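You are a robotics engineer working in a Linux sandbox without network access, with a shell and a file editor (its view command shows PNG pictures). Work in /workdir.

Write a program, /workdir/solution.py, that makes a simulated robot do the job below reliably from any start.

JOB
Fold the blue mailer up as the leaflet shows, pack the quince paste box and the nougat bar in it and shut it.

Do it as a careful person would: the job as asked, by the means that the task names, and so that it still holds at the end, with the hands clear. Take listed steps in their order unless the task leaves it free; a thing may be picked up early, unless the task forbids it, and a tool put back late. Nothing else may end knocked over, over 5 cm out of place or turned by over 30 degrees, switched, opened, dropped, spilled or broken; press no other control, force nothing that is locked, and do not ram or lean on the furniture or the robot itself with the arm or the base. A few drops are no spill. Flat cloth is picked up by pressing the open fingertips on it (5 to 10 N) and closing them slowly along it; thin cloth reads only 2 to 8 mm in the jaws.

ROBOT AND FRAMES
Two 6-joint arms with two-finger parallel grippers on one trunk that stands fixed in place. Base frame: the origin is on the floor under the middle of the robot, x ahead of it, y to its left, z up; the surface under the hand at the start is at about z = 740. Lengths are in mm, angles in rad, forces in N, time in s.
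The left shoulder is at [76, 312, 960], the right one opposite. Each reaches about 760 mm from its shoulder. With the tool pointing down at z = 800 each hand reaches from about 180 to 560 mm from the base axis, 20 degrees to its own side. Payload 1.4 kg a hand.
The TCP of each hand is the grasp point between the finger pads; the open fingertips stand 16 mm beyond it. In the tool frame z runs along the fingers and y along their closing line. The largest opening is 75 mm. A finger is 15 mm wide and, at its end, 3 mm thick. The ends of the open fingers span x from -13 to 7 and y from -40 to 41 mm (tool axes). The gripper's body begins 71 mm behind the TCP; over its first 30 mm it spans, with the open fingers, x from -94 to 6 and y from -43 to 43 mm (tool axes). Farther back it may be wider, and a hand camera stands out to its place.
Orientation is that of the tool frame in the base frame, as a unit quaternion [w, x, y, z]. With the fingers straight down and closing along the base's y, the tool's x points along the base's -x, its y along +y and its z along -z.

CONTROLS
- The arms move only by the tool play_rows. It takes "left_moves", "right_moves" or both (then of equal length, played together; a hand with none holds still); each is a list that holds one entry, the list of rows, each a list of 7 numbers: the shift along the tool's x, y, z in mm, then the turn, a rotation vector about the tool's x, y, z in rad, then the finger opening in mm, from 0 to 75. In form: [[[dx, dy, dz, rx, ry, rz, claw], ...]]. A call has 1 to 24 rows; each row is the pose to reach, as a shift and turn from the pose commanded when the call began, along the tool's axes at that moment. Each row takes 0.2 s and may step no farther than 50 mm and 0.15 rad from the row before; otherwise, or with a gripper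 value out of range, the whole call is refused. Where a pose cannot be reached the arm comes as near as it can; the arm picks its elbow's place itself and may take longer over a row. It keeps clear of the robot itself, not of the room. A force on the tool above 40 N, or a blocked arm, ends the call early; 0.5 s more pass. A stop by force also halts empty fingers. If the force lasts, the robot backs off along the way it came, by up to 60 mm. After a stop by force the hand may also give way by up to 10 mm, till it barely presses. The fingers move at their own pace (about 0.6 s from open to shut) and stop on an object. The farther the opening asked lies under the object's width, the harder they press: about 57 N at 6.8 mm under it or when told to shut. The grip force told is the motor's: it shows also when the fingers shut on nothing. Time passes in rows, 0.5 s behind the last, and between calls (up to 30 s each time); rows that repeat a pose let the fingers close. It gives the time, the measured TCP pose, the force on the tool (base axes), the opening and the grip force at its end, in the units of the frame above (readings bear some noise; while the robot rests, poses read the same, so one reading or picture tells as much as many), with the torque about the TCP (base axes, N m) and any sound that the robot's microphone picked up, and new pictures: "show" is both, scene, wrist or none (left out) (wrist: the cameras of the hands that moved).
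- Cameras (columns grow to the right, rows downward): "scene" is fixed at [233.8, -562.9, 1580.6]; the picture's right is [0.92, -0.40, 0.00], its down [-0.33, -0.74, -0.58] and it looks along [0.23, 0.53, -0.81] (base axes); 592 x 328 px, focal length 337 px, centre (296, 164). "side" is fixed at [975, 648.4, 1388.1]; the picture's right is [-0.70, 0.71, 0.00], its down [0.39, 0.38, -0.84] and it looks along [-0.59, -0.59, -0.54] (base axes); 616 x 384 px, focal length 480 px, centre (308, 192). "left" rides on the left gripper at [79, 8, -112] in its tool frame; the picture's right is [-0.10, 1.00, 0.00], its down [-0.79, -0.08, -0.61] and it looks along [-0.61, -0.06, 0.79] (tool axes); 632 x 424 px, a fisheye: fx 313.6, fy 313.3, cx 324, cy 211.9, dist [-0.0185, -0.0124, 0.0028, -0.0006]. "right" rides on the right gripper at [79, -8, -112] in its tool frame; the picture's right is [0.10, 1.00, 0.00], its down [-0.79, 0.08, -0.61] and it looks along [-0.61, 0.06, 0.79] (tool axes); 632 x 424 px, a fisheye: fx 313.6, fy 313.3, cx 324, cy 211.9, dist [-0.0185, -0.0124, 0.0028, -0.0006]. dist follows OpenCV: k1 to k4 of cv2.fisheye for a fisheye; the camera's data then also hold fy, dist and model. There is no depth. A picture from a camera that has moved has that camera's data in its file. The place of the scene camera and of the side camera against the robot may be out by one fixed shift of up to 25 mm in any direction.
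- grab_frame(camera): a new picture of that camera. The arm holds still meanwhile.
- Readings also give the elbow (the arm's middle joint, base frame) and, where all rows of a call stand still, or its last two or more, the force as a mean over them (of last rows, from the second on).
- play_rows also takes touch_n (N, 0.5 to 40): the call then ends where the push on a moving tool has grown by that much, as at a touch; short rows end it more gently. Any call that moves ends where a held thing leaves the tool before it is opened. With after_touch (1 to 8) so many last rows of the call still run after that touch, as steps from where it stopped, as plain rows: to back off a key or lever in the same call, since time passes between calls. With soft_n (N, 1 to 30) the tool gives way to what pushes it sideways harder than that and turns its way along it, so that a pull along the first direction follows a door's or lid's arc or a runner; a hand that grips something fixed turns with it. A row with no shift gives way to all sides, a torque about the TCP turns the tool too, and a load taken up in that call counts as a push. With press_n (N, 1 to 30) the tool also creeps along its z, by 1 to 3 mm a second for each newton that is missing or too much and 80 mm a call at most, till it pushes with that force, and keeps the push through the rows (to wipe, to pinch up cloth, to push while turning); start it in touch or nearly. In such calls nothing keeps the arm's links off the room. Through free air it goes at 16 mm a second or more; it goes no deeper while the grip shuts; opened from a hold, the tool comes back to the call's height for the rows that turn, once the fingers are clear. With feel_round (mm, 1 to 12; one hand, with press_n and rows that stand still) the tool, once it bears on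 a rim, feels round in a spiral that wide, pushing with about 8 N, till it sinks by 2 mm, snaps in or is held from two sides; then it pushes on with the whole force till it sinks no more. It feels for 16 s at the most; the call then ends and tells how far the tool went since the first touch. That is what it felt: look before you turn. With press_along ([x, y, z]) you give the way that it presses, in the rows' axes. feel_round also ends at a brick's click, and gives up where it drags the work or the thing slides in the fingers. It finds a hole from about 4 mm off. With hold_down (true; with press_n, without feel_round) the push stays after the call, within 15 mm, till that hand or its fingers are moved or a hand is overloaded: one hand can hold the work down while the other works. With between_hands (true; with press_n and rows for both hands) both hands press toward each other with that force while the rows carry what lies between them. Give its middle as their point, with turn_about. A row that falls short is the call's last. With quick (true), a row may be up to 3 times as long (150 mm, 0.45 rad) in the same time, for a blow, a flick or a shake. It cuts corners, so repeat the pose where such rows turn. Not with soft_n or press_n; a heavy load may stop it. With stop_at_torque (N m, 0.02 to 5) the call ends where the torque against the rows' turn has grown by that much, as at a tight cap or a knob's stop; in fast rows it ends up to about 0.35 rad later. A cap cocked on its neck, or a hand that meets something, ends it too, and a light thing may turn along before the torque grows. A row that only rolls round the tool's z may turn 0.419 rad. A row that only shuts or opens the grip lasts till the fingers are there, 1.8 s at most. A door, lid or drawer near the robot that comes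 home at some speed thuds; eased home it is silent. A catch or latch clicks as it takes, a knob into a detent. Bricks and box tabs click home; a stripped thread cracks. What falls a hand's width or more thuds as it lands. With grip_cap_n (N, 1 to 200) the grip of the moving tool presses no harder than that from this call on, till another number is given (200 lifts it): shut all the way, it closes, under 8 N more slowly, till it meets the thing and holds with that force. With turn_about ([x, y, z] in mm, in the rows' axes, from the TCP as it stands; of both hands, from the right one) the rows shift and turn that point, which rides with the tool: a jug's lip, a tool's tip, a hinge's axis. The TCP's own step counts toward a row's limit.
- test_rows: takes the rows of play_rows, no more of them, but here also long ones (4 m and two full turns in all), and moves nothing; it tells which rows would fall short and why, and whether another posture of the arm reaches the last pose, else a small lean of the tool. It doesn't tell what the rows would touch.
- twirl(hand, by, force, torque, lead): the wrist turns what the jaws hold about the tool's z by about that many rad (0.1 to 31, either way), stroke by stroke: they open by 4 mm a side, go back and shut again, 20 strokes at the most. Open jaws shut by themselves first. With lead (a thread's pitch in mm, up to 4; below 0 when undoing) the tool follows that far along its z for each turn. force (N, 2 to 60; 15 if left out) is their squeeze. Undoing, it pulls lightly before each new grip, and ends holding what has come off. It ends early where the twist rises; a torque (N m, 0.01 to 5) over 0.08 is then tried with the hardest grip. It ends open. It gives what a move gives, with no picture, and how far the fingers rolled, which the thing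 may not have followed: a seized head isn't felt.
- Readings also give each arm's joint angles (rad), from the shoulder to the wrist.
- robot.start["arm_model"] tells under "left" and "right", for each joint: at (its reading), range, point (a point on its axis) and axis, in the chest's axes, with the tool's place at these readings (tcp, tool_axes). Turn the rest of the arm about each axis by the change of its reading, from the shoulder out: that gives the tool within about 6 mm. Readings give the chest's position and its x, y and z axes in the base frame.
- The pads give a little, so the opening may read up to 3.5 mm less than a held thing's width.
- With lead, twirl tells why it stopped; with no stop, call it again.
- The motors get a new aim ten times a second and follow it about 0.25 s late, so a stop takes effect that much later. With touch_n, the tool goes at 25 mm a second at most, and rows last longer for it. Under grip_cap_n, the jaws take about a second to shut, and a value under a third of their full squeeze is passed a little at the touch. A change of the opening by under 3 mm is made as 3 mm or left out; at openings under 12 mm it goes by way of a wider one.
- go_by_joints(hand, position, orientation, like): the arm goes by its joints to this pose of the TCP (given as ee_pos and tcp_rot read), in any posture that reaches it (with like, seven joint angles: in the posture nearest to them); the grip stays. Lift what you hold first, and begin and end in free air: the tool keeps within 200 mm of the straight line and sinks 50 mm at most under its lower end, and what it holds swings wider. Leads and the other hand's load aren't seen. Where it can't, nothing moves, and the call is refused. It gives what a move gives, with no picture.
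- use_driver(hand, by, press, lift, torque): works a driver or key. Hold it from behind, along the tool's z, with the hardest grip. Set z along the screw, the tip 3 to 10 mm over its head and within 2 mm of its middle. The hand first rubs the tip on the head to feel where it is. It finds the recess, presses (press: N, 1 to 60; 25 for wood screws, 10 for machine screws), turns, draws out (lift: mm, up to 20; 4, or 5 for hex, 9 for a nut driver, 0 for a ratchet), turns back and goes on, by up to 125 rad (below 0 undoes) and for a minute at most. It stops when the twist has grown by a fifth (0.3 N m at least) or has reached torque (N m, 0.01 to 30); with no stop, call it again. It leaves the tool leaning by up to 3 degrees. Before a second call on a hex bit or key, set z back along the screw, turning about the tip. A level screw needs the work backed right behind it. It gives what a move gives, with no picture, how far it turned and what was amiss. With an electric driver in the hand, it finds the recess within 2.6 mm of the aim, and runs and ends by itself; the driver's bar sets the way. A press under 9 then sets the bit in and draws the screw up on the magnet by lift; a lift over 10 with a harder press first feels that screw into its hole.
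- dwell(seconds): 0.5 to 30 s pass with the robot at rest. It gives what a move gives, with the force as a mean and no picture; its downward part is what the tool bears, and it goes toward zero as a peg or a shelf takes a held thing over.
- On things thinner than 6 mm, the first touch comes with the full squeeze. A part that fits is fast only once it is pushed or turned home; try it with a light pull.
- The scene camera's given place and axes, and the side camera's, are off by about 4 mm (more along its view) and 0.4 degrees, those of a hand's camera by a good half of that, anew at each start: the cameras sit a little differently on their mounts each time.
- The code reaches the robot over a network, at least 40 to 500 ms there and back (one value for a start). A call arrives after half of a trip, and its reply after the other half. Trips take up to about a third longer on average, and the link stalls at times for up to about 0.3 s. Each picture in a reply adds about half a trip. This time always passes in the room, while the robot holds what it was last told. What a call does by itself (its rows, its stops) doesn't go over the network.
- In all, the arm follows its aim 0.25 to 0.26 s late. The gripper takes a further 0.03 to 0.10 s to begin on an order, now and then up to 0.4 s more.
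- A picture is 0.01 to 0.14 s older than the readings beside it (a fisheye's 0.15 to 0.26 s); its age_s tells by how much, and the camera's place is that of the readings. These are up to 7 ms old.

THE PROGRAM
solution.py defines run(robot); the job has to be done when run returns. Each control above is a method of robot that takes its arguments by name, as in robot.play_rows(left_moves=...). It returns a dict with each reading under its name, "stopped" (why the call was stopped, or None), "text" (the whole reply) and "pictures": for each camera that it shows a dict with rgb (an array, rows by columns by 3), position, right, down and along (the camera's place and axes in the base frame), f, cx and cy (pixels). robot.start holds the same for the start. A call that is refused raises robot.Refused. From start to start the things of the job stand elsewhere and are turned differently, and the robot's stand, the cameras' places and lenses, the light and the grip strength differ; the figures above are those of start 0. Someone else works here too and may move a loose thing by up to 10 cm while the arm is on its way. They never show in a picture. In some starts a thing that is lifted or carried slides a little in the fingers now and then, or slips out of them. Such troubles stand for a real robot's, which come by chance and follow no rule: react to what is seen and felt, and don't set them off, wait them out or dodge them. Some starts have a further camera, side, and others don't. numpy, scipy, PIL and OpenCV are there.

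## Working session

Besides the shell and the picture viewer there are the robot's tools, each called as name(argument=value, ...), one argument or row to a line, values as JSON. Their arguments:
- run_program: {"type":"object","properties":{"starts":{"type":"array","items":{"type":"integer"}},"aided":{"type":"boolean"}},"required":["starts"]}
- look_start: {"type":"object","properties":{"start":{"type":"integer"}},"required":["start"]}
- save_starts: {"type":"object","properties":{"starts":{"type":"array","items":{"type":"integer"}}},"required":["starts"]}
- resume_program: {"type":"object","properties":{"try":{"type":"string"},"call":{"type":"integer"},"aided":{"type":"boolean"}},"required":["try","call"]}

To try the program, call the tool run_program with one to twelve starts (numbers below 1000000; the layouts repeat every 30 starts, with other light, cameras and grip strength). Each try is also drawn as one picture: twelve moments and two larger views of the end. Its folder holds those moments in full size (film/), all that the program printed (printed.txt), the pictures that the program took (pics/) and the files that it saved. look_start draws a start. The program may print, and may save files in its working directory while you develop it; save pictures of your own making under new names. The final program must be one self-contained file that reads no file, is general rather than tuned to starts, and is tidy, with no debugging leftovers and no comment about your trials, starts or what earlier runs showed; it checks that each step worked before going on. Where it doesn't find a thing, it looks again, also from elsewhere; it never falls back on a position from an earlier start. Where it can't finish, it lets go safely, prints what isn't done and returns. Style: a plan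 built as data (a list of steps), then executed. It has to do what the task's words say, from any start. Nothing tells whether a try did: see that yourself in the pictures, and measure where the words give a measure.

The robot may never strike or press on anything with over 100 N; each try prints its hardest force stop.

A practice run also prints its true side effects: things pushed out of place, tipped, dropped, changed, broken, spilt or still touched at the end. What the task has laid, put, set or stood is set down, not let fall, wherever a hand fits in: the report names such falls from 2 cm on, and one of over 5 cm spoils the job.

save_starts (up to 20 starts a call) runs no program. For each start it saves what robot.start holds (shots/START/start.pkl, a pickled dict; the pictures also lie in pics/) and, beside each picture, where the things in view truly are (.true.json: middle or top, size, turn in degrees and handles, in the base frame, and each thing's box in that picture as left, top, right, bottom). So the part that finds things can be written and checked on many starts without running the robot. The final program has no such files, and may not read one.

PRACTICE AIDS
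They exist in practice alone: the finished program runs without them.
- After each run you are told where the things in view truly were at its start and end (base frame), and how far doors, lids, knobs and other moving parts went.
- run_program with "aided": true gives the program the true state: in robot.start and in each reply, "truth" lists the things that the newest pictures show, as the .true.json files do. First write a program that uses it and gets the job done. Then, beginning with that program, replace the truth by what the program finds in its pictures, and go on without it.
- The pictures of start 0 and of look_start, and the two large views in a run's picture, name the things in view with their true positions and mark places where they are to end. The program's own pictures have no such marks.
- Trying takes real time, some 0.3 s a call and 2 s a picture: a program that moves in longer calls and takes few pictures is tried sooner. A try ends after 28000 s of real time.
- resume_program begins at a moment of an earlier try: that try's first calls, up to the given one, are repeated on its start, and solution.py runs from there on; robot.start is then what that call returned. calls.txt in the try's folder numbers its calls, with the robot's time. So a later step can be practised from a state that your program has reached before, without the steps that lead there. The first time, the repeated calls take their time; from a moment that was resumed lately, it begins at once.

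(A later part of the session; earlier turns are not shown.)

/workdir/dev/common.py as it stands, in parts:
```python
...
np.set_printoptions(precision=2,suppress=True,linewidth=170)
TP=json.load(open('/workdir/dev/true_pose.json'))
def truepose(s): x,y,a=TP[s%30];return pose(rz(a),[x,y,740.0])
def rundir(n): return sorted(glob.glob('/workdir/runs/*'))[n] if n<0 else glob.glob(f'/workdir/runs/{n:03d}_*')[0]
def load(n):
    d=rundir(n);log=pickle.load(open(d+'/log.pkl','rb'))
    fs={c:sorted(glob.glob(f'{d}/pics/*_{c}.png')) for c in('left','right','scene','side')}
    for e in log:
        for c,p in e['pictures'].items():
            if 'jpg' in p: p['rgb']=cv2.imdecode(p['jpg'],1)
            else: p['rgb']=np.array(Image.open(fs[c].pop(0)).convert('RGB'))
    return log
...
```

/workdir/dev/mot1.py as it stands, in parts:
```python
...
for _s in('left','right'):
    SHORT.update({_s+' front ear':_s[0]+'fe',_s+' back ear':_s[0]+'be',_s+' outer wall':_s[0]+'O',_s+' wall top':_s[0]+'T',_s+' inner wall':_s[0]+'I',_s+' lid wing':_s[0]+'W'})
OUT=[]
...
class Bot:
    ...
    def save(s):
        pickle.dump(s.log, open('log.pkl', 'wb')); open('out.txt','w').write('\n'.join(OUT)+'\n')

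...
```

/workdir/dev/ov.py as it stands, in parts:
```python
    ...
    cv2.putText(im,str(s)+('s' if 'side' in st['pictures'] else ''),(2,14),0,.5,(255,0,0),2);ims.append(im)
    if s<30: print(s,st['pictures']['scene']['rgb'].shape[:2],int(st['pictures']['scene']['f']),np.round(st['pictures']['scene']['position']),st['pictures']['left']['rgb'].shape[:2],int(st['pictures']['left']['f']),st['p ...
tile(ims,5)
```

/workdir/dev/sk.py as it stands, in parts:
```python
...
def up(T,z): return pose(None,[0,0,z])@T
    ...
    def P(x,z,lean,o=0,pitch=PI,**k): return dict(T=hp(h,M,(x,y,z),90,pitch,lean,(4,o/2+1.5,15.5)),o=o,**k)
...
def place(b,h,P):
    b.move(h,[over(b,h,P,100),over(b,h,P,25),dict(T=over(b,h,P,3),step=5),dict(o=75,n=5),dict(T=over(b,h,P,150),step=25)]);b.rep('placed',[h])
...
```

View /workdir/dev/m.png

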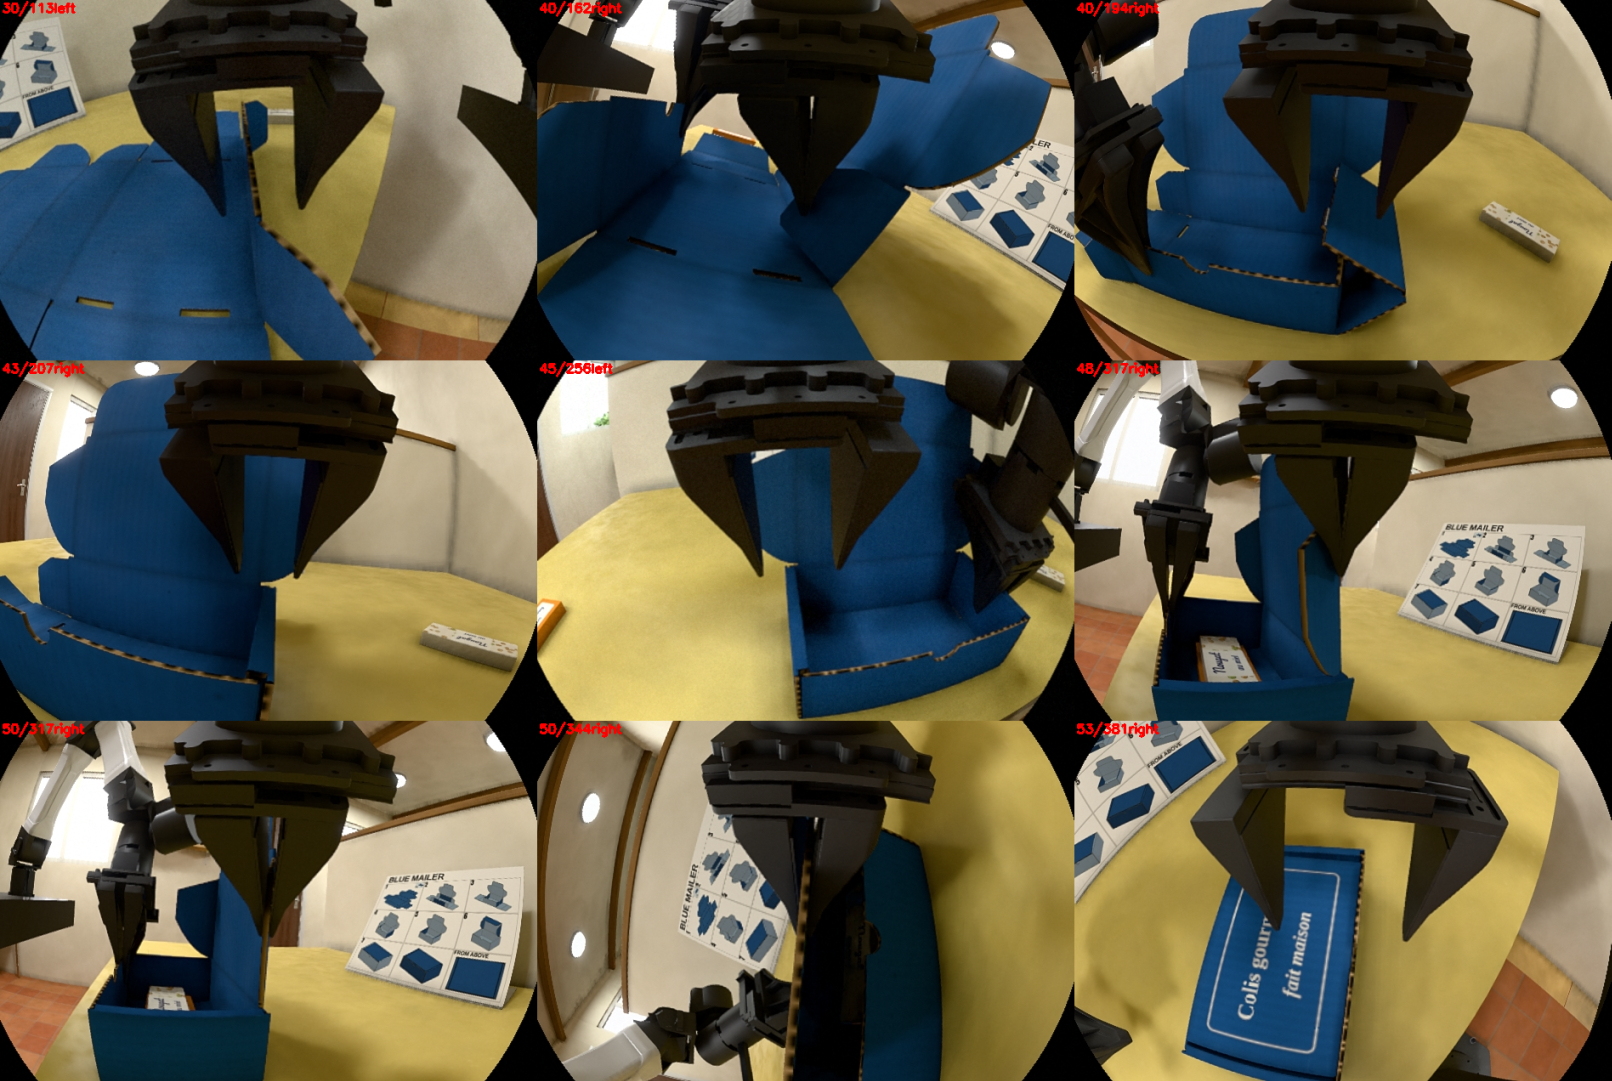

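```bash
mkdir -p /workdir/src && cd /workdir/src && cat > a_geometry.py <<'E'
"""Fold the blue mailer, pack the quince paste box and the nougat bar in it, and shut it.

Lengths are in mm and forces in N. Joint angles are in rad, all other angles in degrees.
The mailer's frame lies under the middle of its base: x toward its right wall, y toward its lid, z up.
"""
from dataclasses import dataclass, field

import cv2
import numpy as np
from scipy.optimize import least_squares
from scipy.spatial.transform import Rotation

TABLE = 740.0
HANDS = ('left', 'right')
OTHER = {'left': 'right', 'right': 'left'}
SIGN = {'left': -1.0, 'right': 1.0}


class Trouble(Exception):
    """A step did not go as it should."""


# ---------------------------------------------------------------- frames

def cos(degrees):
    return np.cos(np.radians(degrees))


def sin(degrees):
    return np.sin(np.radians(degrees))


def rx(a):
    c, s = cos(a), sin(a)
    return np.array([[1, 0, 0], [0, c, -s], [0, s, c]])


def ry(a):
    c, s = cos(a), sin(a)
    return np.array([[c, 0, s], [0, 1, 0], [-s, 0, c]])


def rz(a):
    c, s = cos(a), sin(a)
    return np.array([[c, -s, 0], [s, c, 0], [0, 0, 1]])


def turn(vector):
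    return cv2.Rodrigues(np.asarray(vector, float))[0]


def pose(R=None, p=(0, 0, 0)):
    T = np.eye(4)
    if R is not None:
        T[:3, :3] = R
    T[:3, 3] = p
    return T


def inv(T):
    return pose(T[:3, :3].T, -T[:3, :3].T @ T[:3, 3])


def apply(T, points):
    return np.asarray(points, float) @ T[:3, :3].T + T[:3, 3]


def twist(T):
    """A pose as its shift and its rotation vector."""
    return np.r_[T[:3, 3], Rotation.from_matrix(T[:3, :3]).as_rotvec()]


def untwist(x):
    return pose(turn(x[3:]), x[:3])


def between(A, B, share):
    return A @ untwist(share * twist(inv(A) @ B))


def gap(A, B):
    """The distance and the angle between two poses."""
    x = twist(inv(A) @ B)
    return np.linalg.norm(x[:3]), np.degrees(np.linalg.norm(x[3:]))


def raised(T, z):
    return pose(None, (0, 0, z)) @ T


def drawn_back(T, distance):
    return T @ pose(None, (0, 0, -distance))


def on_table(x, y, yaw):
    return pose(rz(yaw), (x, y, TABLE))


def spot(T):
    """The x, y and yaw of a pose on the table."""
    return np.array([T[0, 3], T[1, 3], np.degrees(np.arctan2(T[1, 0], T[0, 0]))])


def wrapped(angle):
    return (angle + 180) % 360 - 180


# ---------------------------------------------------------------- the arms

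LIMITS = np.array([[-2.55, 2.55], [-1.535, 2.059], [0.035, 3.054], [-1.535, 1.535], [0.035, 3.106], [-2.059, 2.059]])
UPPER_ARM, FOREARM, WRIST, TOOL = 264.0, np.array([245.0, 0.0, 60.0]), 74.0, np.array([44.0, 0.0, 166.3])
STIFFNESS = np.array([80.0, 80.0, 80.0, 10.0, 10.0, 10.0])
FRICTION = np.radians([0.33, 1.25, 0.8, 0.72, 0.6, 0.58])
BACKLASH = np.radians([0.125, 0.04, 0.01, 0.02, 0.075, 0.045])
FLEX = np.radians([0.0, 0.075, 0.05, 0.4, 0.85, 0.4])
LINK_WEIGHTS = 9.81 * np.array([1.5, 1.0, 0.45, 0.4, 0.7])
TIP = (1.0, 0.0, 15.5)


def foot(hand):
    return np.array([60.0, -300.0 * SIGN[hand], 960.0])


def joints_of(hand, reading):
    """The six joint angles, in the right arm's sense for either arm."""
    q = np.array(reading, float)[[0, 1, 3, 4, 5, 6]]
    if hand == 'left':
        q[0], q[4], q[5] = -q[0], np.pi - q[4], -q[5]
    return q


def chain(hand, q):
    """Points on the six joint axes, the axes, and the pose of the tool."""
    a = np.degrees(q)
    R0 = rz(a[0])
    R1 = R0 @ ry(a[1])
    R2 = R1 @ ry(a[2] - 90)
    R3 = R2 @ ry(a[3])
    R4 = R3 @ rz(90 - a[4])
    R = R4 @ rx(a[5]) @ ry(90)
    points = np.cumsum([foot(hand), R0[:, 0] * 20, R1[:, 2] * UPPER_ARM, R2 @ FOREARM, R3[:, 0] * WRIST, [0, 0, 0]], 0)
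    axes = np.array([R0[:, 2], R0[:, 1], R0[:, 1], R0[:, 1], -R3[:, 2], R4[:, 0]])
    return points, axes, pose(R, points[5] + R @ TOOL)


def fk(hand, q):
    return chain(hand, q)[2]


def ik(hand, T):
    """Elbow-up joint angles for a tool pose, and the margin in degrees to the nearest limit."""
    R = T[:3, :3]
    w = T[:3, 3] - R @ TOOL - foot(hand)
    q0 = np.arctan2(w[1], w[0])
    A = rz(-np.degrees(q0)) @ R @ ry(-90)
    swing, pitch, roll = np.arcsin(np.clip(A[1, 0], -1, 1)), np.arctan2(-A[2, 0], A[0, 0]), np.arctan2(-A[1, 2], A[1, 1])
    r, z = np.hypot(w[0], w[1]) - 20 - WRIST * np.cos(pitch), w[2] + WRIST * np.sin(pitch)
    fore = np.linalg.norm(FOREARM)
    c = (r * r + z * z - UPPER_ARM ** 2 - fore ** 2) / (2 * UPPER_ARM * fore)
    bend = np.arccos(np.clip(c, -1, 1))
    q1 = np.arctan2(r, z) - np.arctan2(fore * np.sin(bend), UPPER_ARM + fore * np.cos(bend))
    q2 = bend + np.arctan2(FOREARM[2], FOREARM[0])
    q = np.array([q0, q1, q2, pitch - q1 - q2 + np.pi / 2, np.pi / 2 - swing, roll])
    return q, np.degrees(min((q - LIMITS[:, 0]).min(), (LIMITS[:, 1] - q).min(), bend - 0.1 if c < 1 else 0.9 - c))


def push_torques(hand, q, force):
    """The joint torques in N m that make the fingertips push with a force."""
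    points, axes, T = chain(hand, q)
    return np.cross(axes, apply(T, TIP) - points) @ force / 1000


def sag(hand, q):
    """How far the arm's weight bends the joints beyond their readings."""
    points, axes, T = chain(hand, q)
    centres = np.vstack([(points[1:4] + points[2:5]) / 2, apply(T, [[-44, 0, -140], [-30, 0, -90]])])
    levers = np.array([LINK_WEIGHTS[max(j - 1, 0):] @ (centres[max(j - 1, 0):] - points[j]) for j in range(6)])
    return FLEX * np.cross(levers, axes)[:, 2] / 1000


def true_pose(hand, q, error):
    """The tool's pose under an arm's errors: its joint zeros (6) and the twist of its foot (6)."""
    stand = pose(None, foot(hand))
    return stand @ untwist(error[6:12]) @ inv(stand) @ fk(hand, q + error[:6])


# ---------------------------------------------------------------- the blank

CARD = 3.0


def blank_panels():
    """For each panel its parent, a point of its crease, the way it points and its outline, all when flat."""
    def whole(half):
        return half + [(-x, y) for x, y in reversed(half)]

    panels = {
        'base': (None, (0, 0), (0, 1), whole([(98.3, -59), (98.3, 59)])),
        'front': ('base', (0, -59), (0, -1),
                  whole([(0.1, -110.3), (7.9, -113.6), (11.2, -121.5), (95, -121.5), (95, -59)])),
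        'back': ('base', (0, 59), (0, 1), whole([(95, 59), (95, 122)])),
        'lid': ('back', (0, 122), (0, 1), whole([(87, 122), (87, 236.4)])),
        'flap': ('lid', (0, 236.4), (0, 1), whole([(81.3, 236.4), (81.3, 273), (78.6, 283), (71, 290.4), (61, 293)])),
    }
    ear = [(95, 62), (146, 62.5), (148.2, 66), (148.2, 104), (124, 117.7), (95, 119.7)]
    wing = [(87, 123.5), (100, 128.3), (110, 134.8), (119, 143.6), (128, 154.5), (139.8, 173.7), (139.8, 212), (87, 229)]
    for side, sign in SIGN.items():
        for name, parent, outline in (
                ('front ear', 'front', [(x, -y) for x, y in reversed(ear)]),
                ('back ear', 'back', ear),
                ('outer wall', 'base', [(98.3, -60.4), (161.3, -60.4), (161.3, 60.4), (98.3, 60.4)]),
                ('wall top', f'{side} outer wall', [(161.3, -56.1), (168.2, -55.8), (168.2, 55.8), (161.3, 56.1)]),
                ('inner wall', f'{side} wall top', [(168.2, -55.8), (228.6, -53.5), (228.6, 53.5), (168.2, 55.8)]),
                ('wing', 'lid', wing)):
            outline = [(sign * x, y) for x, y in outline][::int(sign)]
            panels[f'{side} {name}'] = (parent, (outline[0][0], 0), (sign, 0), outline)
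    return panels


PANELS = blank_panels()


def panel_poses(folds):
    """For each panel the motion that takes it from the flat blank to its place."""
    poses = {}
    for name, (parent, point, way, _) in PANELS.items():
        R = turn(np.array([way[1], -way[0], 0.0]) * np.radians(folds.get(name, 0.0)))
        pivot = np.array([*point, CARD / 2])
        poses[name] = poses.get(parent, np.eye(4)) @ pose(R, pivot - R @ pivot)
    return poses


@dataclass
class Mailer:
    """Where the mailer lies and how far each crease is folded."""
    M: np.ndarray
    folds: dict = field(default_factory=lambda: dict.fromkeys(PANELS, 0.0))

    def folded(self, changes):
        return Mailer(self.M, {**self.folds, **changes})

    def frames(self):
        return self.M @ np.array(list(panel_poses(self.folds).values()))


E
cat > b_vision.py <<'E'
# ---------------------------------------------------------------- seeing

def ramp(value, zero, one):
    return np.clip((value - zero) / (one - zero), 0, 1)


def camera_pose(picture):
    axes = np.array([picture['right'], picture['down'], picture['along']]).T
    return pose(Rotation.from_matrix(axes).as_matrix(), picture['position'])


class View:
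    """A picture with its lens, the pose T of its camera, and maps of what is card and what is background."""

    def __init__(self, picture, T):
        self.T = T
        self.f = np.array([picture['f'], picture.get('fy', picture['f'])], float)
        self.c = np.array([picture['cx'], picture['cy']], float) - 0.5
        self.dist = picture['dist'] if picture.get('model') == 'fisheye' else None
        self.rgb = np.asarray(picture['rgb'], np.float32)
        tint = self.rgb[..., 2] - self.rgb[..., 0]
        blue = ramp(tint / (self.rgb.sum(-1) + 30), 0.08, 0.2)
        self.layers = np.dstack([tint, blue, (1 - blue) * ramp(self.rgb[..., 0] - tint, 80, 120)])

    def radius(self, angle):
        if self.dist is None:
            return np.tan(np.minimum(angle, 1.5))
        angle = np.minimum(angle, 1.6)
        return angle * np.polyval([*self.dist[::-1], 1], angle ** 2)

    def project(self, points, T=None):
        p = apply(inv(self.T if T is None else T), points)
        r = np.maximum(np.linalg.norm(p[..., :2], axis=-1, keepdims=True), 1e-9)
        return p[..., :2] / r * self.radius(np.arctan2(r, p[..., 2:])) * self.f + self.c

    def rays(self, pixels):
        d = (pixels - self.c) / self.f
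        r = np.maximum(np.linalg.norm(d, axis=-1, keepdims=True), 1e-9)
        angles = np.linspace(0, 1.5, 400)
        angle = np.interp(r, self.radius(angles), angles)
        return np.concatenate([d / r * np.sin(angle), np.cos(angle)], -1) @ self.T[:3, :3].T


def sample(image, pixels):
    if not pixels.size:
        return np.zeros(pixels.shape[:-1] + image.shape[2:], np.float32)
    return cv2.remap(image, pixels.astype(np.float32), None, cv2.INTER_LINEAR)


def grid(xs, ys, z):
    return np.stack(np.broadcast_arrays(xs[:, None], ys[None, :], z), -1)


class Blank:
    """The flat blank as a map of panel numbers, and points along the panels' rims and on their faces."""
    HALF = 320

    def __init__(self):
        self.map = np.full((4 * self.HALF, 4 * self.HALF), -1, np.int32)
        rim = []
        for number, (*_, outline) in enumerate(PANELS.values()):
            corners = np.array(outline, float)
            cv2.fillPoly(self.map, [np.round(2 * (corners + self.HALF)).astype(np.int32)], number)
            for a, b in zip(corners, np.roll(corners, -1, 0)):
                length = np.linalg.norm(b - a)
                way, count = (b - a) / length, int(length // 6)
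                rim += [(number, *(a + (b - a) * (i + 0.5) / count), CARD / 2, way[1], -way[0], 0) for i in range(count)]
        rim = np.array(rim)
        self.panel, self.point, self.normal = rim[:, 0].astype(int), rim[:, 1:4], rim[:, 4:]
        self.cut = self.panel_at(self.point + self.normal) < 0
        faces = grid(np.arange(-225.0, 230, 15), np.arange(-115.0, 295, 15), CARD).reshape(-1, 3)
        self.faces = faces[self.panel_at(faces) >= 0]

    def panel_at(self, points):
        cell = np.clip(np.round(2 * (points[..., :2] + self.HALF)), 0, len(self.map) - 1).astype(int)
        return self.map[cell[..., 1], cell[..., 0]]

    def depth(self, frames, eye, rays):
        """How far each ray from the eye goes before it meets card."""
        starts = np.einsum('pji,pj->pi', frames[:, :3, :3], eye - frames[:, :3, 3])[:, None]
        ways = rays @ frames[:, :3, :3]
        lengths = (CARD / 2 - starts[..., 2]) / (ways[..., 2] + 1e-12)
        met = self.panel_at(starts + ways * lengths[..., None]) == np.arange(len(frames))[:, None]
        return np.where(met & (lengths > 0), lengths, np.inf).min(0)


BLANK = Blank()


def placed(frames, panels, points):
    return np.einsum('nij,nj->ni', frames[panels, :3, :3], points) + frames[panels, :3, 3]


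@dataclass
class Edges:
    """Rim points found in a view: their panels, places on the flat blank, pixels and normals in the picture."""
    panel: np.ndarray
    point: np.ndarray
    pixel: np.ndarray
    normal: np.ndarray
    offset: np.ndarray
    missing: np.ndarray

    def errors(self, view, frames, T):
        return ((view.project(placed(frames, self.panel, self.point), T) - self.pixel) * self.normal).sum(1)


def expected_edges(view, frames):
    """The rim points that a view should show: as outline against the background, or as brown strip against card."""
    eye, axes = view.T[:3, 3], frames[BLANK.panel, :3, :3]
    middle = placed(frames, BLANK.panel, BLANK.point)
    outward, face = np.einsum('nij,nj->ni', axes, BLANK.normal), axes[:, :, 2]
    distance = np.linalg.norm(middle - eye, axis=1)
    pixel = view.project(middle)
    normal = (view.project(middle + np.cross(face, outward)) - pixel)[:, ::-1] * [1, -1]
    normal *= np.sign((normal * (view.project(middle + outward) - pixel)).sum(1, keepdims=True))
    normal /= np.linalg.norm(normal, axis=1, keepdims=True) + 1e-9
    rise = ((view.project(middle + face * CARD / 2) - pixel) * normal).sum(1)
    brown = BLANK.cut & (((eye - middle) * outward).sum(1) > 0)
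    point = BLANK.point + np.outer(np.sign(rise) * ~brown, [0, 0, CARD / 2])
    pixel = pixel + normal * (abs(rise) * ~brown)[:, None]
    flank = np.minimum(abs(rise) * brown, 5) + 2
    inside, outside = (np.isfinite(BLANK.depth(frames, eye, view.rays(pixel + way * normal * (flank + 1)[:, None])))
                       for way in (-1, 1))
    shown = BLANK.depth(frames, eye, (middle - eye) / distance[:, None]) > distance - CARD / 2
    shown &= inside & (~outside | (flank > 2.6)) & ((pixel > 4) & (pixel < np.array(view.rgb.shape[1::-1]) - 5)).all(1)
    return BLANK.panel[shown], point[shown], pixel[shown], normal[shown], flank[shown], outside[shown]


def find_edges(view, frames, reach):
    """Look for each expected rim point within so many pixels across its edge."""
    panel, point, pixel, normal, flank, strip = expected_edges(view, frames)
    offsets = np.arange(-reach, reach + 0.1, 0.5 if reach < 8 else 1)

    def across(shifts):
        return sample(view.layers, pixel[:, None] + shifts[..., None] * normal[:, None])

    inner, middle, outer = (across(offsets + way * flank[:, None]) for way in (-1, 0, 1))
    sides = np.minimum(inner[..., 0], outer[..., 0])
    strength = inner[..., 1] * np.where(strip[:, None], outer[..., 1] * (sides - middle[..., 0]) / (abs(sides) + 15),
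                                        outer[..., 2] * (inner[..., 0] - outer[..., 0]) / (abs(inner[..., 0]) + 15))
    best = np.argmax(np.minimum(strength, 1) * (1 - 0.4 * abs(offsets) / reach), 1)
    found = strength[np.arange(len(best)), best] > 0.45
    window = np.outer(2 * flank, np.linspace(-1, 1, 17))
    tint = across(offsets[best, None] + window)[..., 0]
    high, low = tint[:, :9].max(1, keepdims=True), tint.min(1, keepdims=True) - 1e-3
    dip = ramp(tint, 0.75 * high + 0.25 * low, 0.25 * high + 0.75 * low)
    offset = offsets[best] + np.where(strip, (dip * window).sum(1) / (dip.sum(1) + 1e-6), (8.5 - dip.sum(1)) * flank / 4)
    plain = np.minimum(np.minimum(inner, outer), middle)[:, len(offsets) // 2, 1:].max(1) > 0.5
    return Edges(panel[found], point[found], (pixel + offset[:, None] * normal)[found], normal[found], offset[found],
                 panel[plain & ~found])


def agreement(views, mailer, reach):
    """A score for how well the views bear out a state of the mailer."""
    frames = mailer.frames()
    found = [find_edges(view, frames, reach) for view in views]
    return sum((1 / (1 + (e.offset / reach) ** 2)).sum() - 0.7 * len(e.missing) for e in found)


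def solve(errors, spreads, scale):
    """Robust Gauss-Newton steps from zero, for unknowns with normal priors. Gives them and their covariance."""
    x, start = np.zeros(len(spreads)), errors(np.zeros(len(spreads)))
    slopes = np.array([errors(step) - start for step in np.diag(spreads) * 1e-3]).T * 1e3
    for width in (4 * scale, 2 * scale, scale, scale, scale):
        weighted = slopes.T / (1 + ((start + slopes @ x) / width) ** 2) / (2 * scale) ** 2
        covariance = np.linalg.inv(weighted @ slopes + np.eye(len(x)))
        x = -covariance @ weighted @ start
    return x * spreads, covariance * np.outer(spreads, spreads)


def fit_camera(view, mailer, reaches):
    """Move a view's camera till the mailer's edges fit. Gives the covariance of its twist and the edges."""
    frames = mailer.frames()
    for reach in reaches:
        edges = find_edges(view, frames, reach)
        x, covariance = solve(lambda x: edges.errors(view, frames, view.T @ untwist(x)),
                              np.repeat([20, 0.07], 3), max(0.6, reach / 6))
        view.T = view.T @ untwist(x)
    return covariance, edges


def fit_mailer(views, mailer, creases, reaches):
    """Adjust the mailer's place and the named creases till its edges fit."""
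    count = 3 + len(creases)
    spreads = np.r_[20, 20, 10, np.full(len(creases), 5), np.full(3 * len(views), 0.002)]

    def changed(x):
        folds = {name: mailer.folds[name] + change for name, change in zip(creases, x[3:])}
        return Mailer(on_table(*(spot(mailer.M) + x[:3])), {**mailer.folds, **folds})

    def errors(x):
        frames = changed(x).frames()
        return np.concatenate([e.errors(view, frames, view.T @ pose(turn(wobble)))
                               for view, e, wobble in zip(views, found, x[count:].reshape(-1, 3))])

    for reach in reaches:
        found = [find_edges(view, mailer.frames(), reach) for view in views]
        mailer = changed(solve(errors, spreads, max(0.8, reach / 4))[0])
    return mailer


def scan_crease(views, mailer, name, low, high):
    """Try the angles of one crease, and keep the one that fits best."""
    now = mailer.folds[name]
    angles = [now, *np.arange(low, high + 1, 2.5 if name in ('back', 'lid') else 5)]
    best = max(angles, key=lambda a: agreement(views, mailer.folded({name: a}), 3) - 0.02 * abs(a - now))
    return mailer.folded({name: best})


def search_mailer(views, folds, near, span, swing):
    """The place, within span and swing of a spot, where most of the mailer falls on blue."""
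    cell, rim = 5, 62
    points = placed(Mailer(np.eye(4), folds).frames(), BLANK.panel_at(BLANK.faces), BLANK.faces)
    levels = np.round((points[:, 2] - CARD) / 10).astype(int)
    size = 2 * int(span / cell) + 1
    steps = cell * np.arange(-(size // 2) - rim, size // 2 + rim + 1.0)
    maps = {level: sum(sample(view.layers[..., 1] - view.layers[..., 2],
                              view.project(grid(near[0] + steps, near[1] + steps, TABLE + CARD + 10.0 * level)))
                       for view in views) for level in set(levels)}
    places = []
    for yaw in near[2] + np.arange(-swing, swing + 1, 2):
        cells = np.round((points @ rz(yaw).T)[:, :2] / cell).astype(int) + rim
        score = sum(maps[level][i:i + size, j:j + size] for (i, j), level in zip(cells, levels))
        i, j = np.unravel_index(score.argmax(), score.shape)
        places.append((score[i, j], near[0] + steps[i + rim], near[1] + steps[j + rim], yaw))
    return Mailer(on_table(*max(places)[1:]), dict(folds))


E
cd ../dev && cat > lib.py <<'E'
import sys,glob,json,pickle,os,time
from PIL import Image
for _f in sorted(glob.glob('/workdir/src/[a-z]_*.py')): exec(compile(open(_f).read(),_f,'exec'))
np.set_printoptions(precision=1,suppress=True,linewidth=170)
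TP=json.load(open('/workdir/dev/true_pose.json'))
def truepose(s): x,y,a=TP[s%30];return on_table(x,y,np.degrees(a))
def rundir(n): return sorted(glob.glob('/workdir/runs/*'))[n] if n<0 else glob.glob(f'/workdir/runs/{n:03d}_*')[0]
def load(n,pics=True):
    d=rundir(n);log=pickle.load(open(d+'/log.pkl','rb'))
    fs={c:sorted(glob.glob(f'{d}/pics/*_{c}.png')) for c in('left','right','scene','side')}
    for e in log if pics else ():
        for c,p in e['pictures'].items():
            p['rgb']=cv2.imdecode(p['jpg'],1)[...,::-1] if 'jpg' in p else np.array(Image.open(fs[c].pop(0)).convert('RGB'))
    return log
def tile(ims,cols,scale=1,out='/workdir/dev/m.png'):
    h=max(i.shape[0] for i in ims);w=max(i.shape[1] for i in ims)
    W=np.zeros((h*((len(ims)+cols-1)//cols),w*cols,3),np.uint8)
    for i,im in enumerate(ims): W[i//cols*h:i//cols*h+im.shape[0],i%cols*w:i%cols*w+im.shape[1]]=im
    if scale!=1: W=cv2.resize(W,None,fx=scale,fy=scale,interpolation=cv2.INTER_AREA if scale<1 else cv2.INTER_CUBIC)
    Image.fromarray(W).save(out)
LONG={'F':'front','B':'back','L':'lid','T':'flap'}
for _s in HANDS: LONG.update({_s[0]+k:_s+' '+v for k,v in dict(fe='front ear',be='back ear',O='outer wall',T='wall top',I='inner wall',W='wing').items()})
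SHORT={v:k for k,v in LONG.items()}
def overlay(v,m,tag='',reach=3):
    im=((v.rgb/255.)**.8*255).astype(np.uint8).copy()
    if m is not None:
        fr=m.frames()
        for p in expected_edges(v,fr)[2]: cv2.circle(im,tuple(np.round(p).astype(int).tolist()),1,(255,0,0),-1)
        e=find_edges(v,fr,reach)
        for p in e.pixel-e.offset[:,None]*e.normal: cv2.circle(im,tuple(np.round(p).astype(int).tolist()),1,(0,255,0),-1)
    if v.dist is not None: im=im[::-1,::-1].copy()
    cv2.putText(im,tag,(2,16),0,.6,(255,0,0),2);return im
E
cat > v1.py <<'E'
from lib import *
import common as C
ims=[];rng=np.random.default_rng(0)
for n,idx in ((30,[-1]),(40,[20,-1]),(43,[-1]),(45,[-1]),(48,[-3]),(50,[10,30]),(53,[-1])):
    L=[e for e in load(n)[1:] if any(c in e['pictures'] for c in HANDS)]
    for i in idx:
        e=L[i];c=[c for c in HANDS if c in e['pictures']][0]
        v=View(e['pictures'][c],e['T'][c]@e['cal'][c][1]);t=[t for t in e['truth'] if t['name']=='blue mailer'][0]
        m0=Mailer(on_table(*t['centre'][:2],t['yaw'])).folded({LONG[k]:a for k,a in e['ang'].items()})
        t0=time.time()
        m=search_mailer([v],m0.folds,spot(m0.M)+[20,-20,5],60,16);s=spot(m.M)-spot(m0.M);t1=time.time()
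        cr=[k for k in PANELS if k!='base']
        m=fit_mailer([v],m0,cr,(8,5,3,2));t2=time.time();agreement([v],m,3);t3=time.time()
        ed=find_edges(v,m.frames(),2)
        print(n,e['n'],s,spot(m.M)-spot(m0.M),len(ed.panel),len(ed.missing),np.median(abs(ed.offset)).round(2),{SHORT[k]:round(m.folds[k]-m0.folds[k]) for k in cr if abs(m.folds[k]-m0.folds[k])>1.5},f'{t1-t0:.2f} {t2-t1:.2f} {t3-t2:.3f}')
        ims.append(overlay(v,m,f'{n}'))
tile(ims,3,scale=.85)
E
python3 v1.py
```

```text
30 113 [ 30. -25.  -1.] [-0.08 -2.06 -0.27] 109 25 0.5 {'F': -3, 'B': 9, 'L': -4, 'T': -2, 'rbe': 5} 0.03 0.04 0.003
40 162 [ 50.  40. -11.] [-0.44  1.5   0.16] 166 1 0.48 {'rbe': 5, 'rW': -2} 0.05 0.04 0.003
40 194 [ 5. -5.  3.] [ 0.99  0.26 -0.13] 230 5 0.26 {'rfe': -3, 'rT': 3, 'rW': 5} 0.05 0.04 0.004
43 207 [75. 15. 17.] [4.7  1.76 0.02] 127 8 0.62 {'B': -2, 'L': 3, 'T': 4, 'lbe': 2, 'lO': 2, 'lW': 2, 'rO': -2, 'rT': -3} 0.05 0.04 0.003
45 256 [60. -5. -5.] [ 0.54 -2.95 -0.1 ] 233 13 0.44 {'T': 2, 'lfe': -2, 'lO': -2, 'lT': -6, 'lW': 5, 'rfe': -2, 'rO': 3, 'rT': -4, 'rW': -2} 0.05 0.04 0.004
48 317 [15. 40.  1.] [-2.14  3.04  0.3 ] 134 4 0.34 {'lO': -6, 'lI': 2} 0.06 0.04 0.004
50 317 [ 0. 15. -5.] [ 2.46  4.51 -2.41] 110 11 0.37 {'B': 4, 'L': -3, 'T': -6, 'lO': -3} 0.05 0.04 0.003Traceback (most recent call last):
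  File "/workdir/dev/v1.py", line 7, in <module>
    e=L[i];c=[c for c in HANDS if c in e['pictures']][0]
      ~^^^
IndexError: list index out of range
```

View /workdir/dev/m.png

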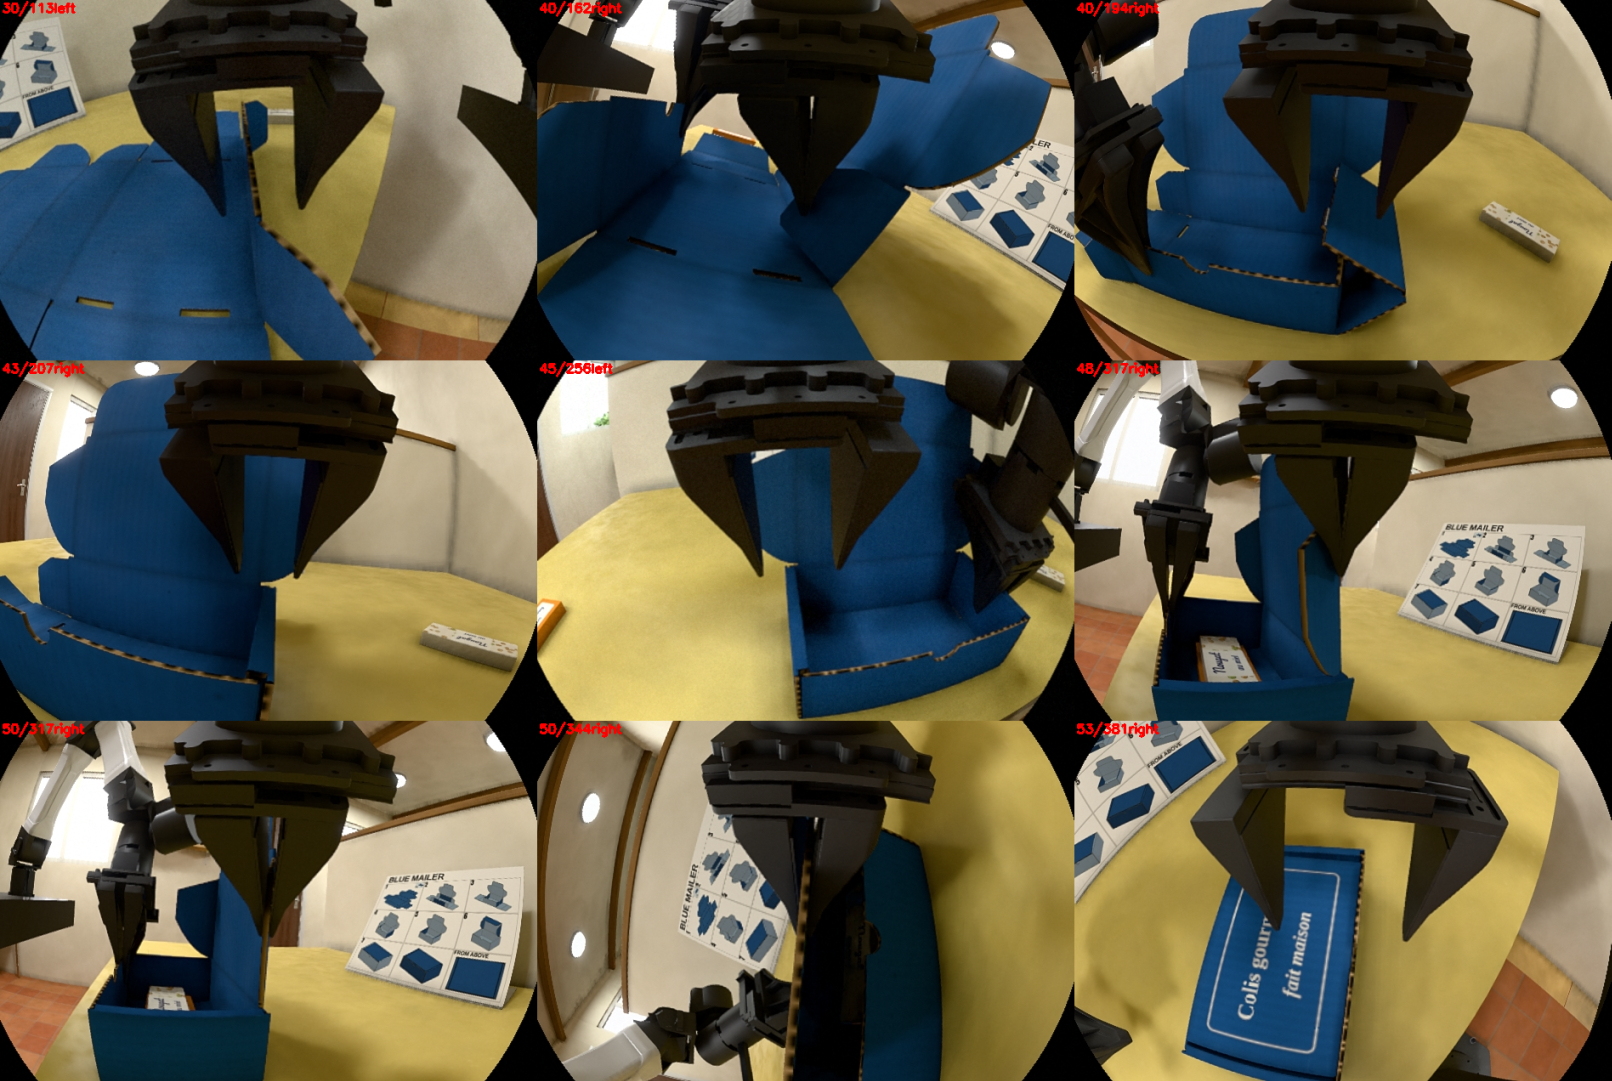

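```bash
cd /workdir/dev && sed -i 's/(50,\[10,30\]),//; s/tile(ims,3,scale=.85)/tile(ims[1:],3,scale=.85)/' v1.py && python3 v1.py | tail -1
```

```text
53 381 [ 5.  0. -1.] [ 6.6  -2.62 -0.8 ] 237 4 0.42 {'B': 3, 'lO': -4, 'lT': -3, 'rfe': -4, 'rO': 5} 0.03 0.04 0.004
```

View /workdir/dev/m.png

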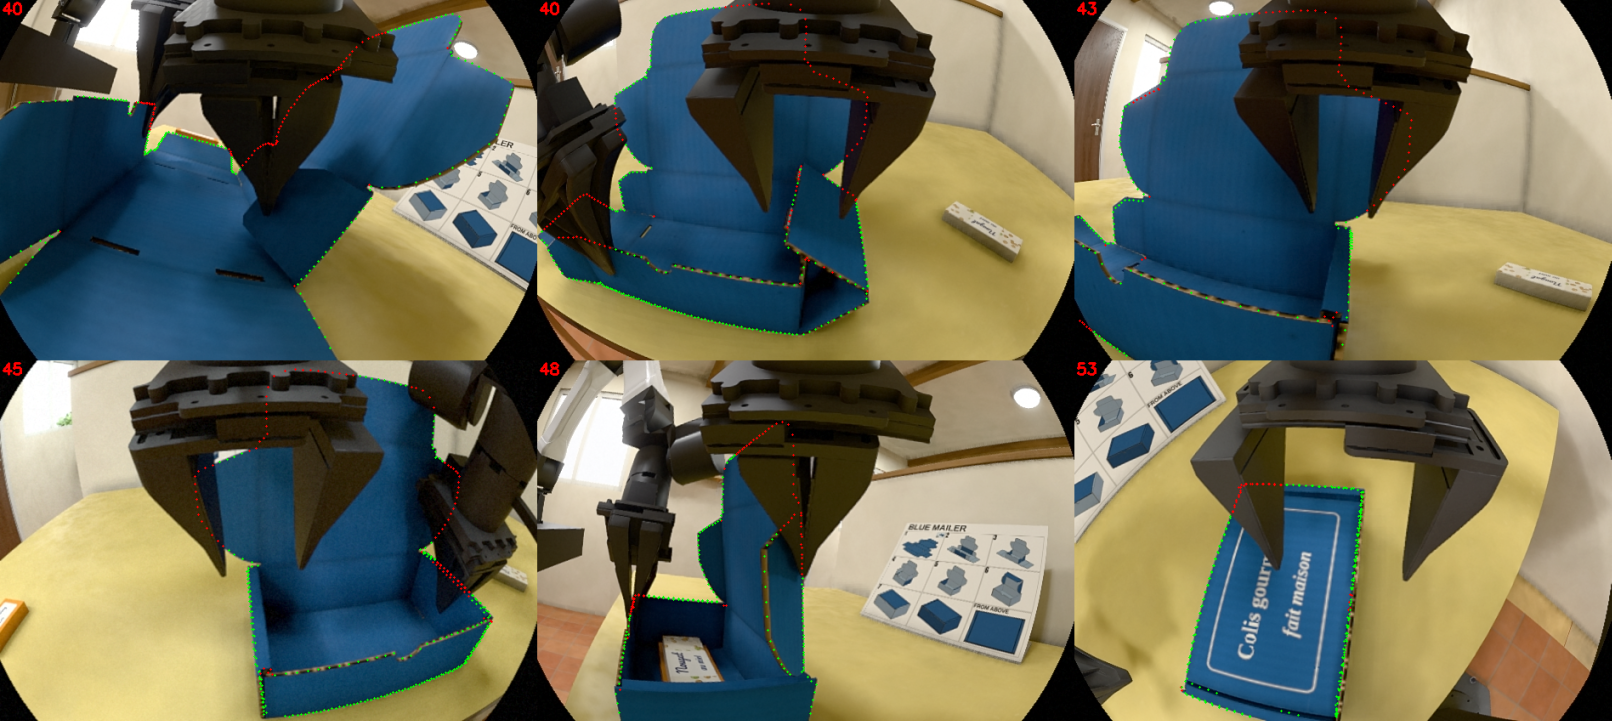

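```bash
cd /workdir/dev && cat > v2.py <<'E'
from lib import *
seen=set()
for d in sorted(glob.glob('../runs/*')):
    try: L=pickle.load(open(d+'/log.pkl','rb'))
    except Exception: continue
    for i,e in enumerate(L):
        for k in e:
            if k not in seen:
                seen.add(k)
                if k not in('pictures','truth','text','cmd','T','cal','goal','arm_model','mem','q','lead','bias','push','ang'): print(d[8:11],i,repr(k),str(e[k])[:110])
        s=e.get('stopped')
        if s and s[:25] not in seen: seen.add(s[:25]);print('STOP',d,i,e['text'][:330].replace('\n',' | '))
        if s and 'held' in s and i+1<len(L):
            n=L[i+1];print(' after',d[8:11],[(np.degrees(ik(h,n['cmd'][h])[0]-n['q'][h])).round(1) for h in HANDS])
print({k:v for k,v in L[-1]['pictures'].items()})
E
python3 v2.py; sed -n 1,8p ../runs/053_start13/calls.txt; ls ../runs/053_start13
```

```text
004 0 'stopped' None
004 0 't' 0.0
004 0 'left_ee_pos' [307.6, 123.6, 951.2]
004 0 'left_tcp_rot' [-0.002, 0.007, 1.0, -0.005]
004 0 'left_contact_force' [-0.2, -0.1, 0.0]
004 0 'left_ft_torque' [0.0, -0.02, 0.0]
004 0 'left_opening' 74.9
004 0 'left_finger_force' 0.0
004 0 'left_joint angles' [0.539, 0.265, 0.0, 1.639, 1.234, 1.56, 0.527]
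004 0 'left_elbow' [137.0, 253.9, 1215.0]
004 0 'right_ee_pos' [312.4, -541.0, 951.5]
004 0 'right_tcp_rot' [0.002, 0.006, 1.0, -0.005]
004 0 'right_contact_force' [-0.1, 0.0, -0.6]
004 0 'right_ft_torque' [-0.01, 0.01, -0.01]
004 0 'right_opening' 74.9
004 0 'right_finger_force' 0.0
004 0 'right_joint angles' [-0.681, 0.421, 0.0, 1.426, 1.285, 1.576, -0.668]
004 0 'right_elbow' [158.9, -380.2, 1200.9]
004 0 'chest position' [0.1, 0.0, 960.1]
004 0 'chest axes' [[1.0, -0.0004, 0.0], [0.0004, 1.0, 0.0], [0.0, 0.0, 1.0]]
004 0 'open' {}
004 3 'taken' 
004 5 'left_mean force' [-1.42, 0.39, 0.31]
004 5 'right_mean force' [0.96, -0.28, 0.34]
004 5 "left joints allow a turn about the tool's z of" [2.269, -1.92]
004 31 "right joints allow a turn about the tool's z of" [2.793, -1.396]
006 40 'right hand out of reach, approached as far as the arm can' row 7 (row 7: the arm would meet the other arm; short by 1.0 mm and 0.105 rad)
014 0 'n' 60
024 16 'the left forearm leant on something, up to 5 N' 
025 13 'the left forearm leant on something, up to 4 N' 
026 12 'the left forearm leant on something, up to 7 N' 
027 10 'the left forearm leant on something, up to 8 N' 
028 26 'stops so far' 1, the hardest at 40 N
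028 26 'stopped in row 3 (left hand)' the force on the tool passed its limit at 40 N (the readings are from after the stop); the commanded pose is n
STOP ../runs/028_start13 26 t: 416.9 | left_ee_pos: [415.2, 73.9, 758.8] | left_tcp_rot: [0.189, 0.689, 0.666, -0.214] | left_contact_force: [-0.8, 1.1, -0.7] | left_ft_torque: [0.02, -0.02, 0.0] | left_opening: 0.0 | left_finger_force: 0.1 | left_joint angles: [0.445, 0.716, 0.0, 1.81, 0.387, 1.035, -1.096] | left_elbow: [233.9, 216.9, 1159.0] | right_ee_pos: [411.0, -36.6
029 14 'stopped in row 4 (right hand)' the held thing left the tool; the commanded pose is now the measured one
STOP ../runs/029_start13 14 t: 409.3 | left_ee_pos: [416.5, 75.7, 758.4] | left_tcp_rot: [0.187, 0.689, 0.668, -0.21] | left_contact_force: [-1.9, 1.4, 5.7] | left_ft_torque: [0.0, -0.02, -0.01] | left_opening: 0.0 | left_finger_force: 38.9 | left_joint angles: [0.443, 0.717, 0.0, 1.806, 0.391, 1.044, -1.098] | left_elbow: [235.1, 217.0, 1159.0] | right_ee_pos: [402.6, -72.
 after 034 [array([-0.1,  5.3,  2.8,  3.8, -6.1,  0.2]), array([-0.3,  3.2,  0.2,  0.4, -0.9, -0.2])]
039 12 'the left forearm leant on something, up to 6 N' 
040 62 'stopped in row 3 (right hand)' the held thing left the tool; the commanded pose is now the measured one
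STOP ../runs/040_start13 62 t: 687.8 | left_ee_pos: [337.1, 81.1, 785.1] | left_tcp_rot: [0.198, 0.693, 0.665, -0.196] | left_contact_force: [-0.6, 0.1, 5.3] | left_ft_torque: [0.33, -0.02, 0.06] | left_opening: 2.2 | left_finger_force: 52.1 | left_joint angles: [0.543, 0.414, 0.0, 2.204, 0.215, 1.091, -0.991] | left_elbow: [168.2, 234.9, 1202.0] | right_ee_pos: [391.3, -82
 after 040 [array([-0.2,  2.8,  1.7,  3.8, -3.2,  0.2]), array([0.6, 2.4, 0.4, 2.9, 0.9, 0.5])]
043 11 'heard' click, click
046 18 'left hand out of reach, approached as far as the arm can' row 14 (row 14: joint 4 at its end (1 is at the shoulder); short by 5.0 mm and 0.035 rad)
{'right': {'position': array([386.1,  27.8, 988.2]), 'right': array([ 0.8,  0.6, -0. ]), 'down': array([ 0.5, -0.7,  0.5]), 'along': array([ 0.3, -0.4, -0.9]), 'f': 313.6, 'cx': 324.0, 'cy': 211.9, 'fy': 313.3, 'dist': array([-0., -0.,  0., -0.]), 'model': 'fisheye', 'age_s': 0.219}}
1 1.3 s go_by_joints
2 2.6 s go_by_joints
3 6.0 s play_rows
4 6.2 s grab_frame
5 8.8 s play_rows
6 9.0 s grab_frame
7 12.9 s play_rows
8 13.0 s grab_frame
calls.txt
film
film.png
log.pkl
out.txt
pics
printed.txt
solution.py
```

```bash
cd /workdir/dev && cat > v3.py <<'E'
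from lib import *
ims=[];P={}
for s in range(30):
    st=pickle.load(open(f'../shots/{s}/start.pkl','rb'))
    for f in glob.glob(f'../shots/{s}/pics/*.true.json')+glob.glob(f'../shots/{s}/*.true.json'):
        J=json.load(open(f));J=J if isinstance(J,list) else J['things']
        for t in J:
            if t['name'][0] in 'qn': P[s,t['name']]=(*t['centre'],t['yaw'],*t['size'])
    for c in HANDS:
        v=View(st['pictures'][c],camera_pose(st['pictures'][c]))
        for nm in('quince paste box','nougat bar'):
            if (s,nm) not in P: continue
            p=P[s,nm];u=v.project(np.array(p[:3],float))
            if 60<u[0]<570 and 20<u[1]<230:
                a=np.arange(-90,90,1.25);ims.append(sample(v.rgb,v.project(grid(p[0]-a,p[1]-a,755.))).astype(np.uint8))
pickle.dump(P,open('items.pkl','wb'))
for nm in('quince paste box','nougat bar'): print([tuple(int(x) for x in (P[s,nm][0],P[s,nm][1],P[s,nm][3])) for s in range(30) if (s,nm) in P],{P[k][4:] for k in P if k[1]==nm})
print(len(ims));tile(ims[:55],11)
E
python3 v3.py
```

```text
[(434, 243, -12), (546, 231, 92), (370, 394, 3), (703, 348, 107), (482, 404, 97), (590, 311, 98), (552, 338, -85), (420, 352, 16), (433, 206, 0), (464, 289, -127), (231, 300, -24), (276, 295, -149), (668, 288, 173), (431, 290, 40), (445, 317, 69), (548, 297, 90), (489, 293, -2), (440, 415, 44), (481, 300, 3), (286, 338, -7), (589, 392, -113), (605, 323, 151), (420, 171, 92), (593, 258, -168), (568, 336, -138), (282, 394, 164), (502, 350, 71), (524, 519, -50), (336, 350, 175), (447, 319, -147)] {(100.0, 55.0, 19.0)}
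[(367, -322, 44), (397, -467, -118), (637, -241, -102), (488, -286, 19), (464, -362, 47), (522, -364, -65), (547, -433, -18), (326, -270, -24), (375, -447, 84), (363, -418, 153), (402, -314, -32), (572, -251, -101), (401, -265, -29), (467, -312, 39), (506, -240, -2), (489, -389, 1), (443, -344, -128), (232, 36, -92), (400, -316, 111), (379, -235, -46), (429, -284, 94), (626, -172, 110), (299, -350, 133), (388, -265, -94), (484, -269, 175), (528, -173, -73), (488, -278, -97), (654, -172, -153), (236, -208, 151), (371, -337, -73)] {(120.0, 40.0, 17.0)}
49
```

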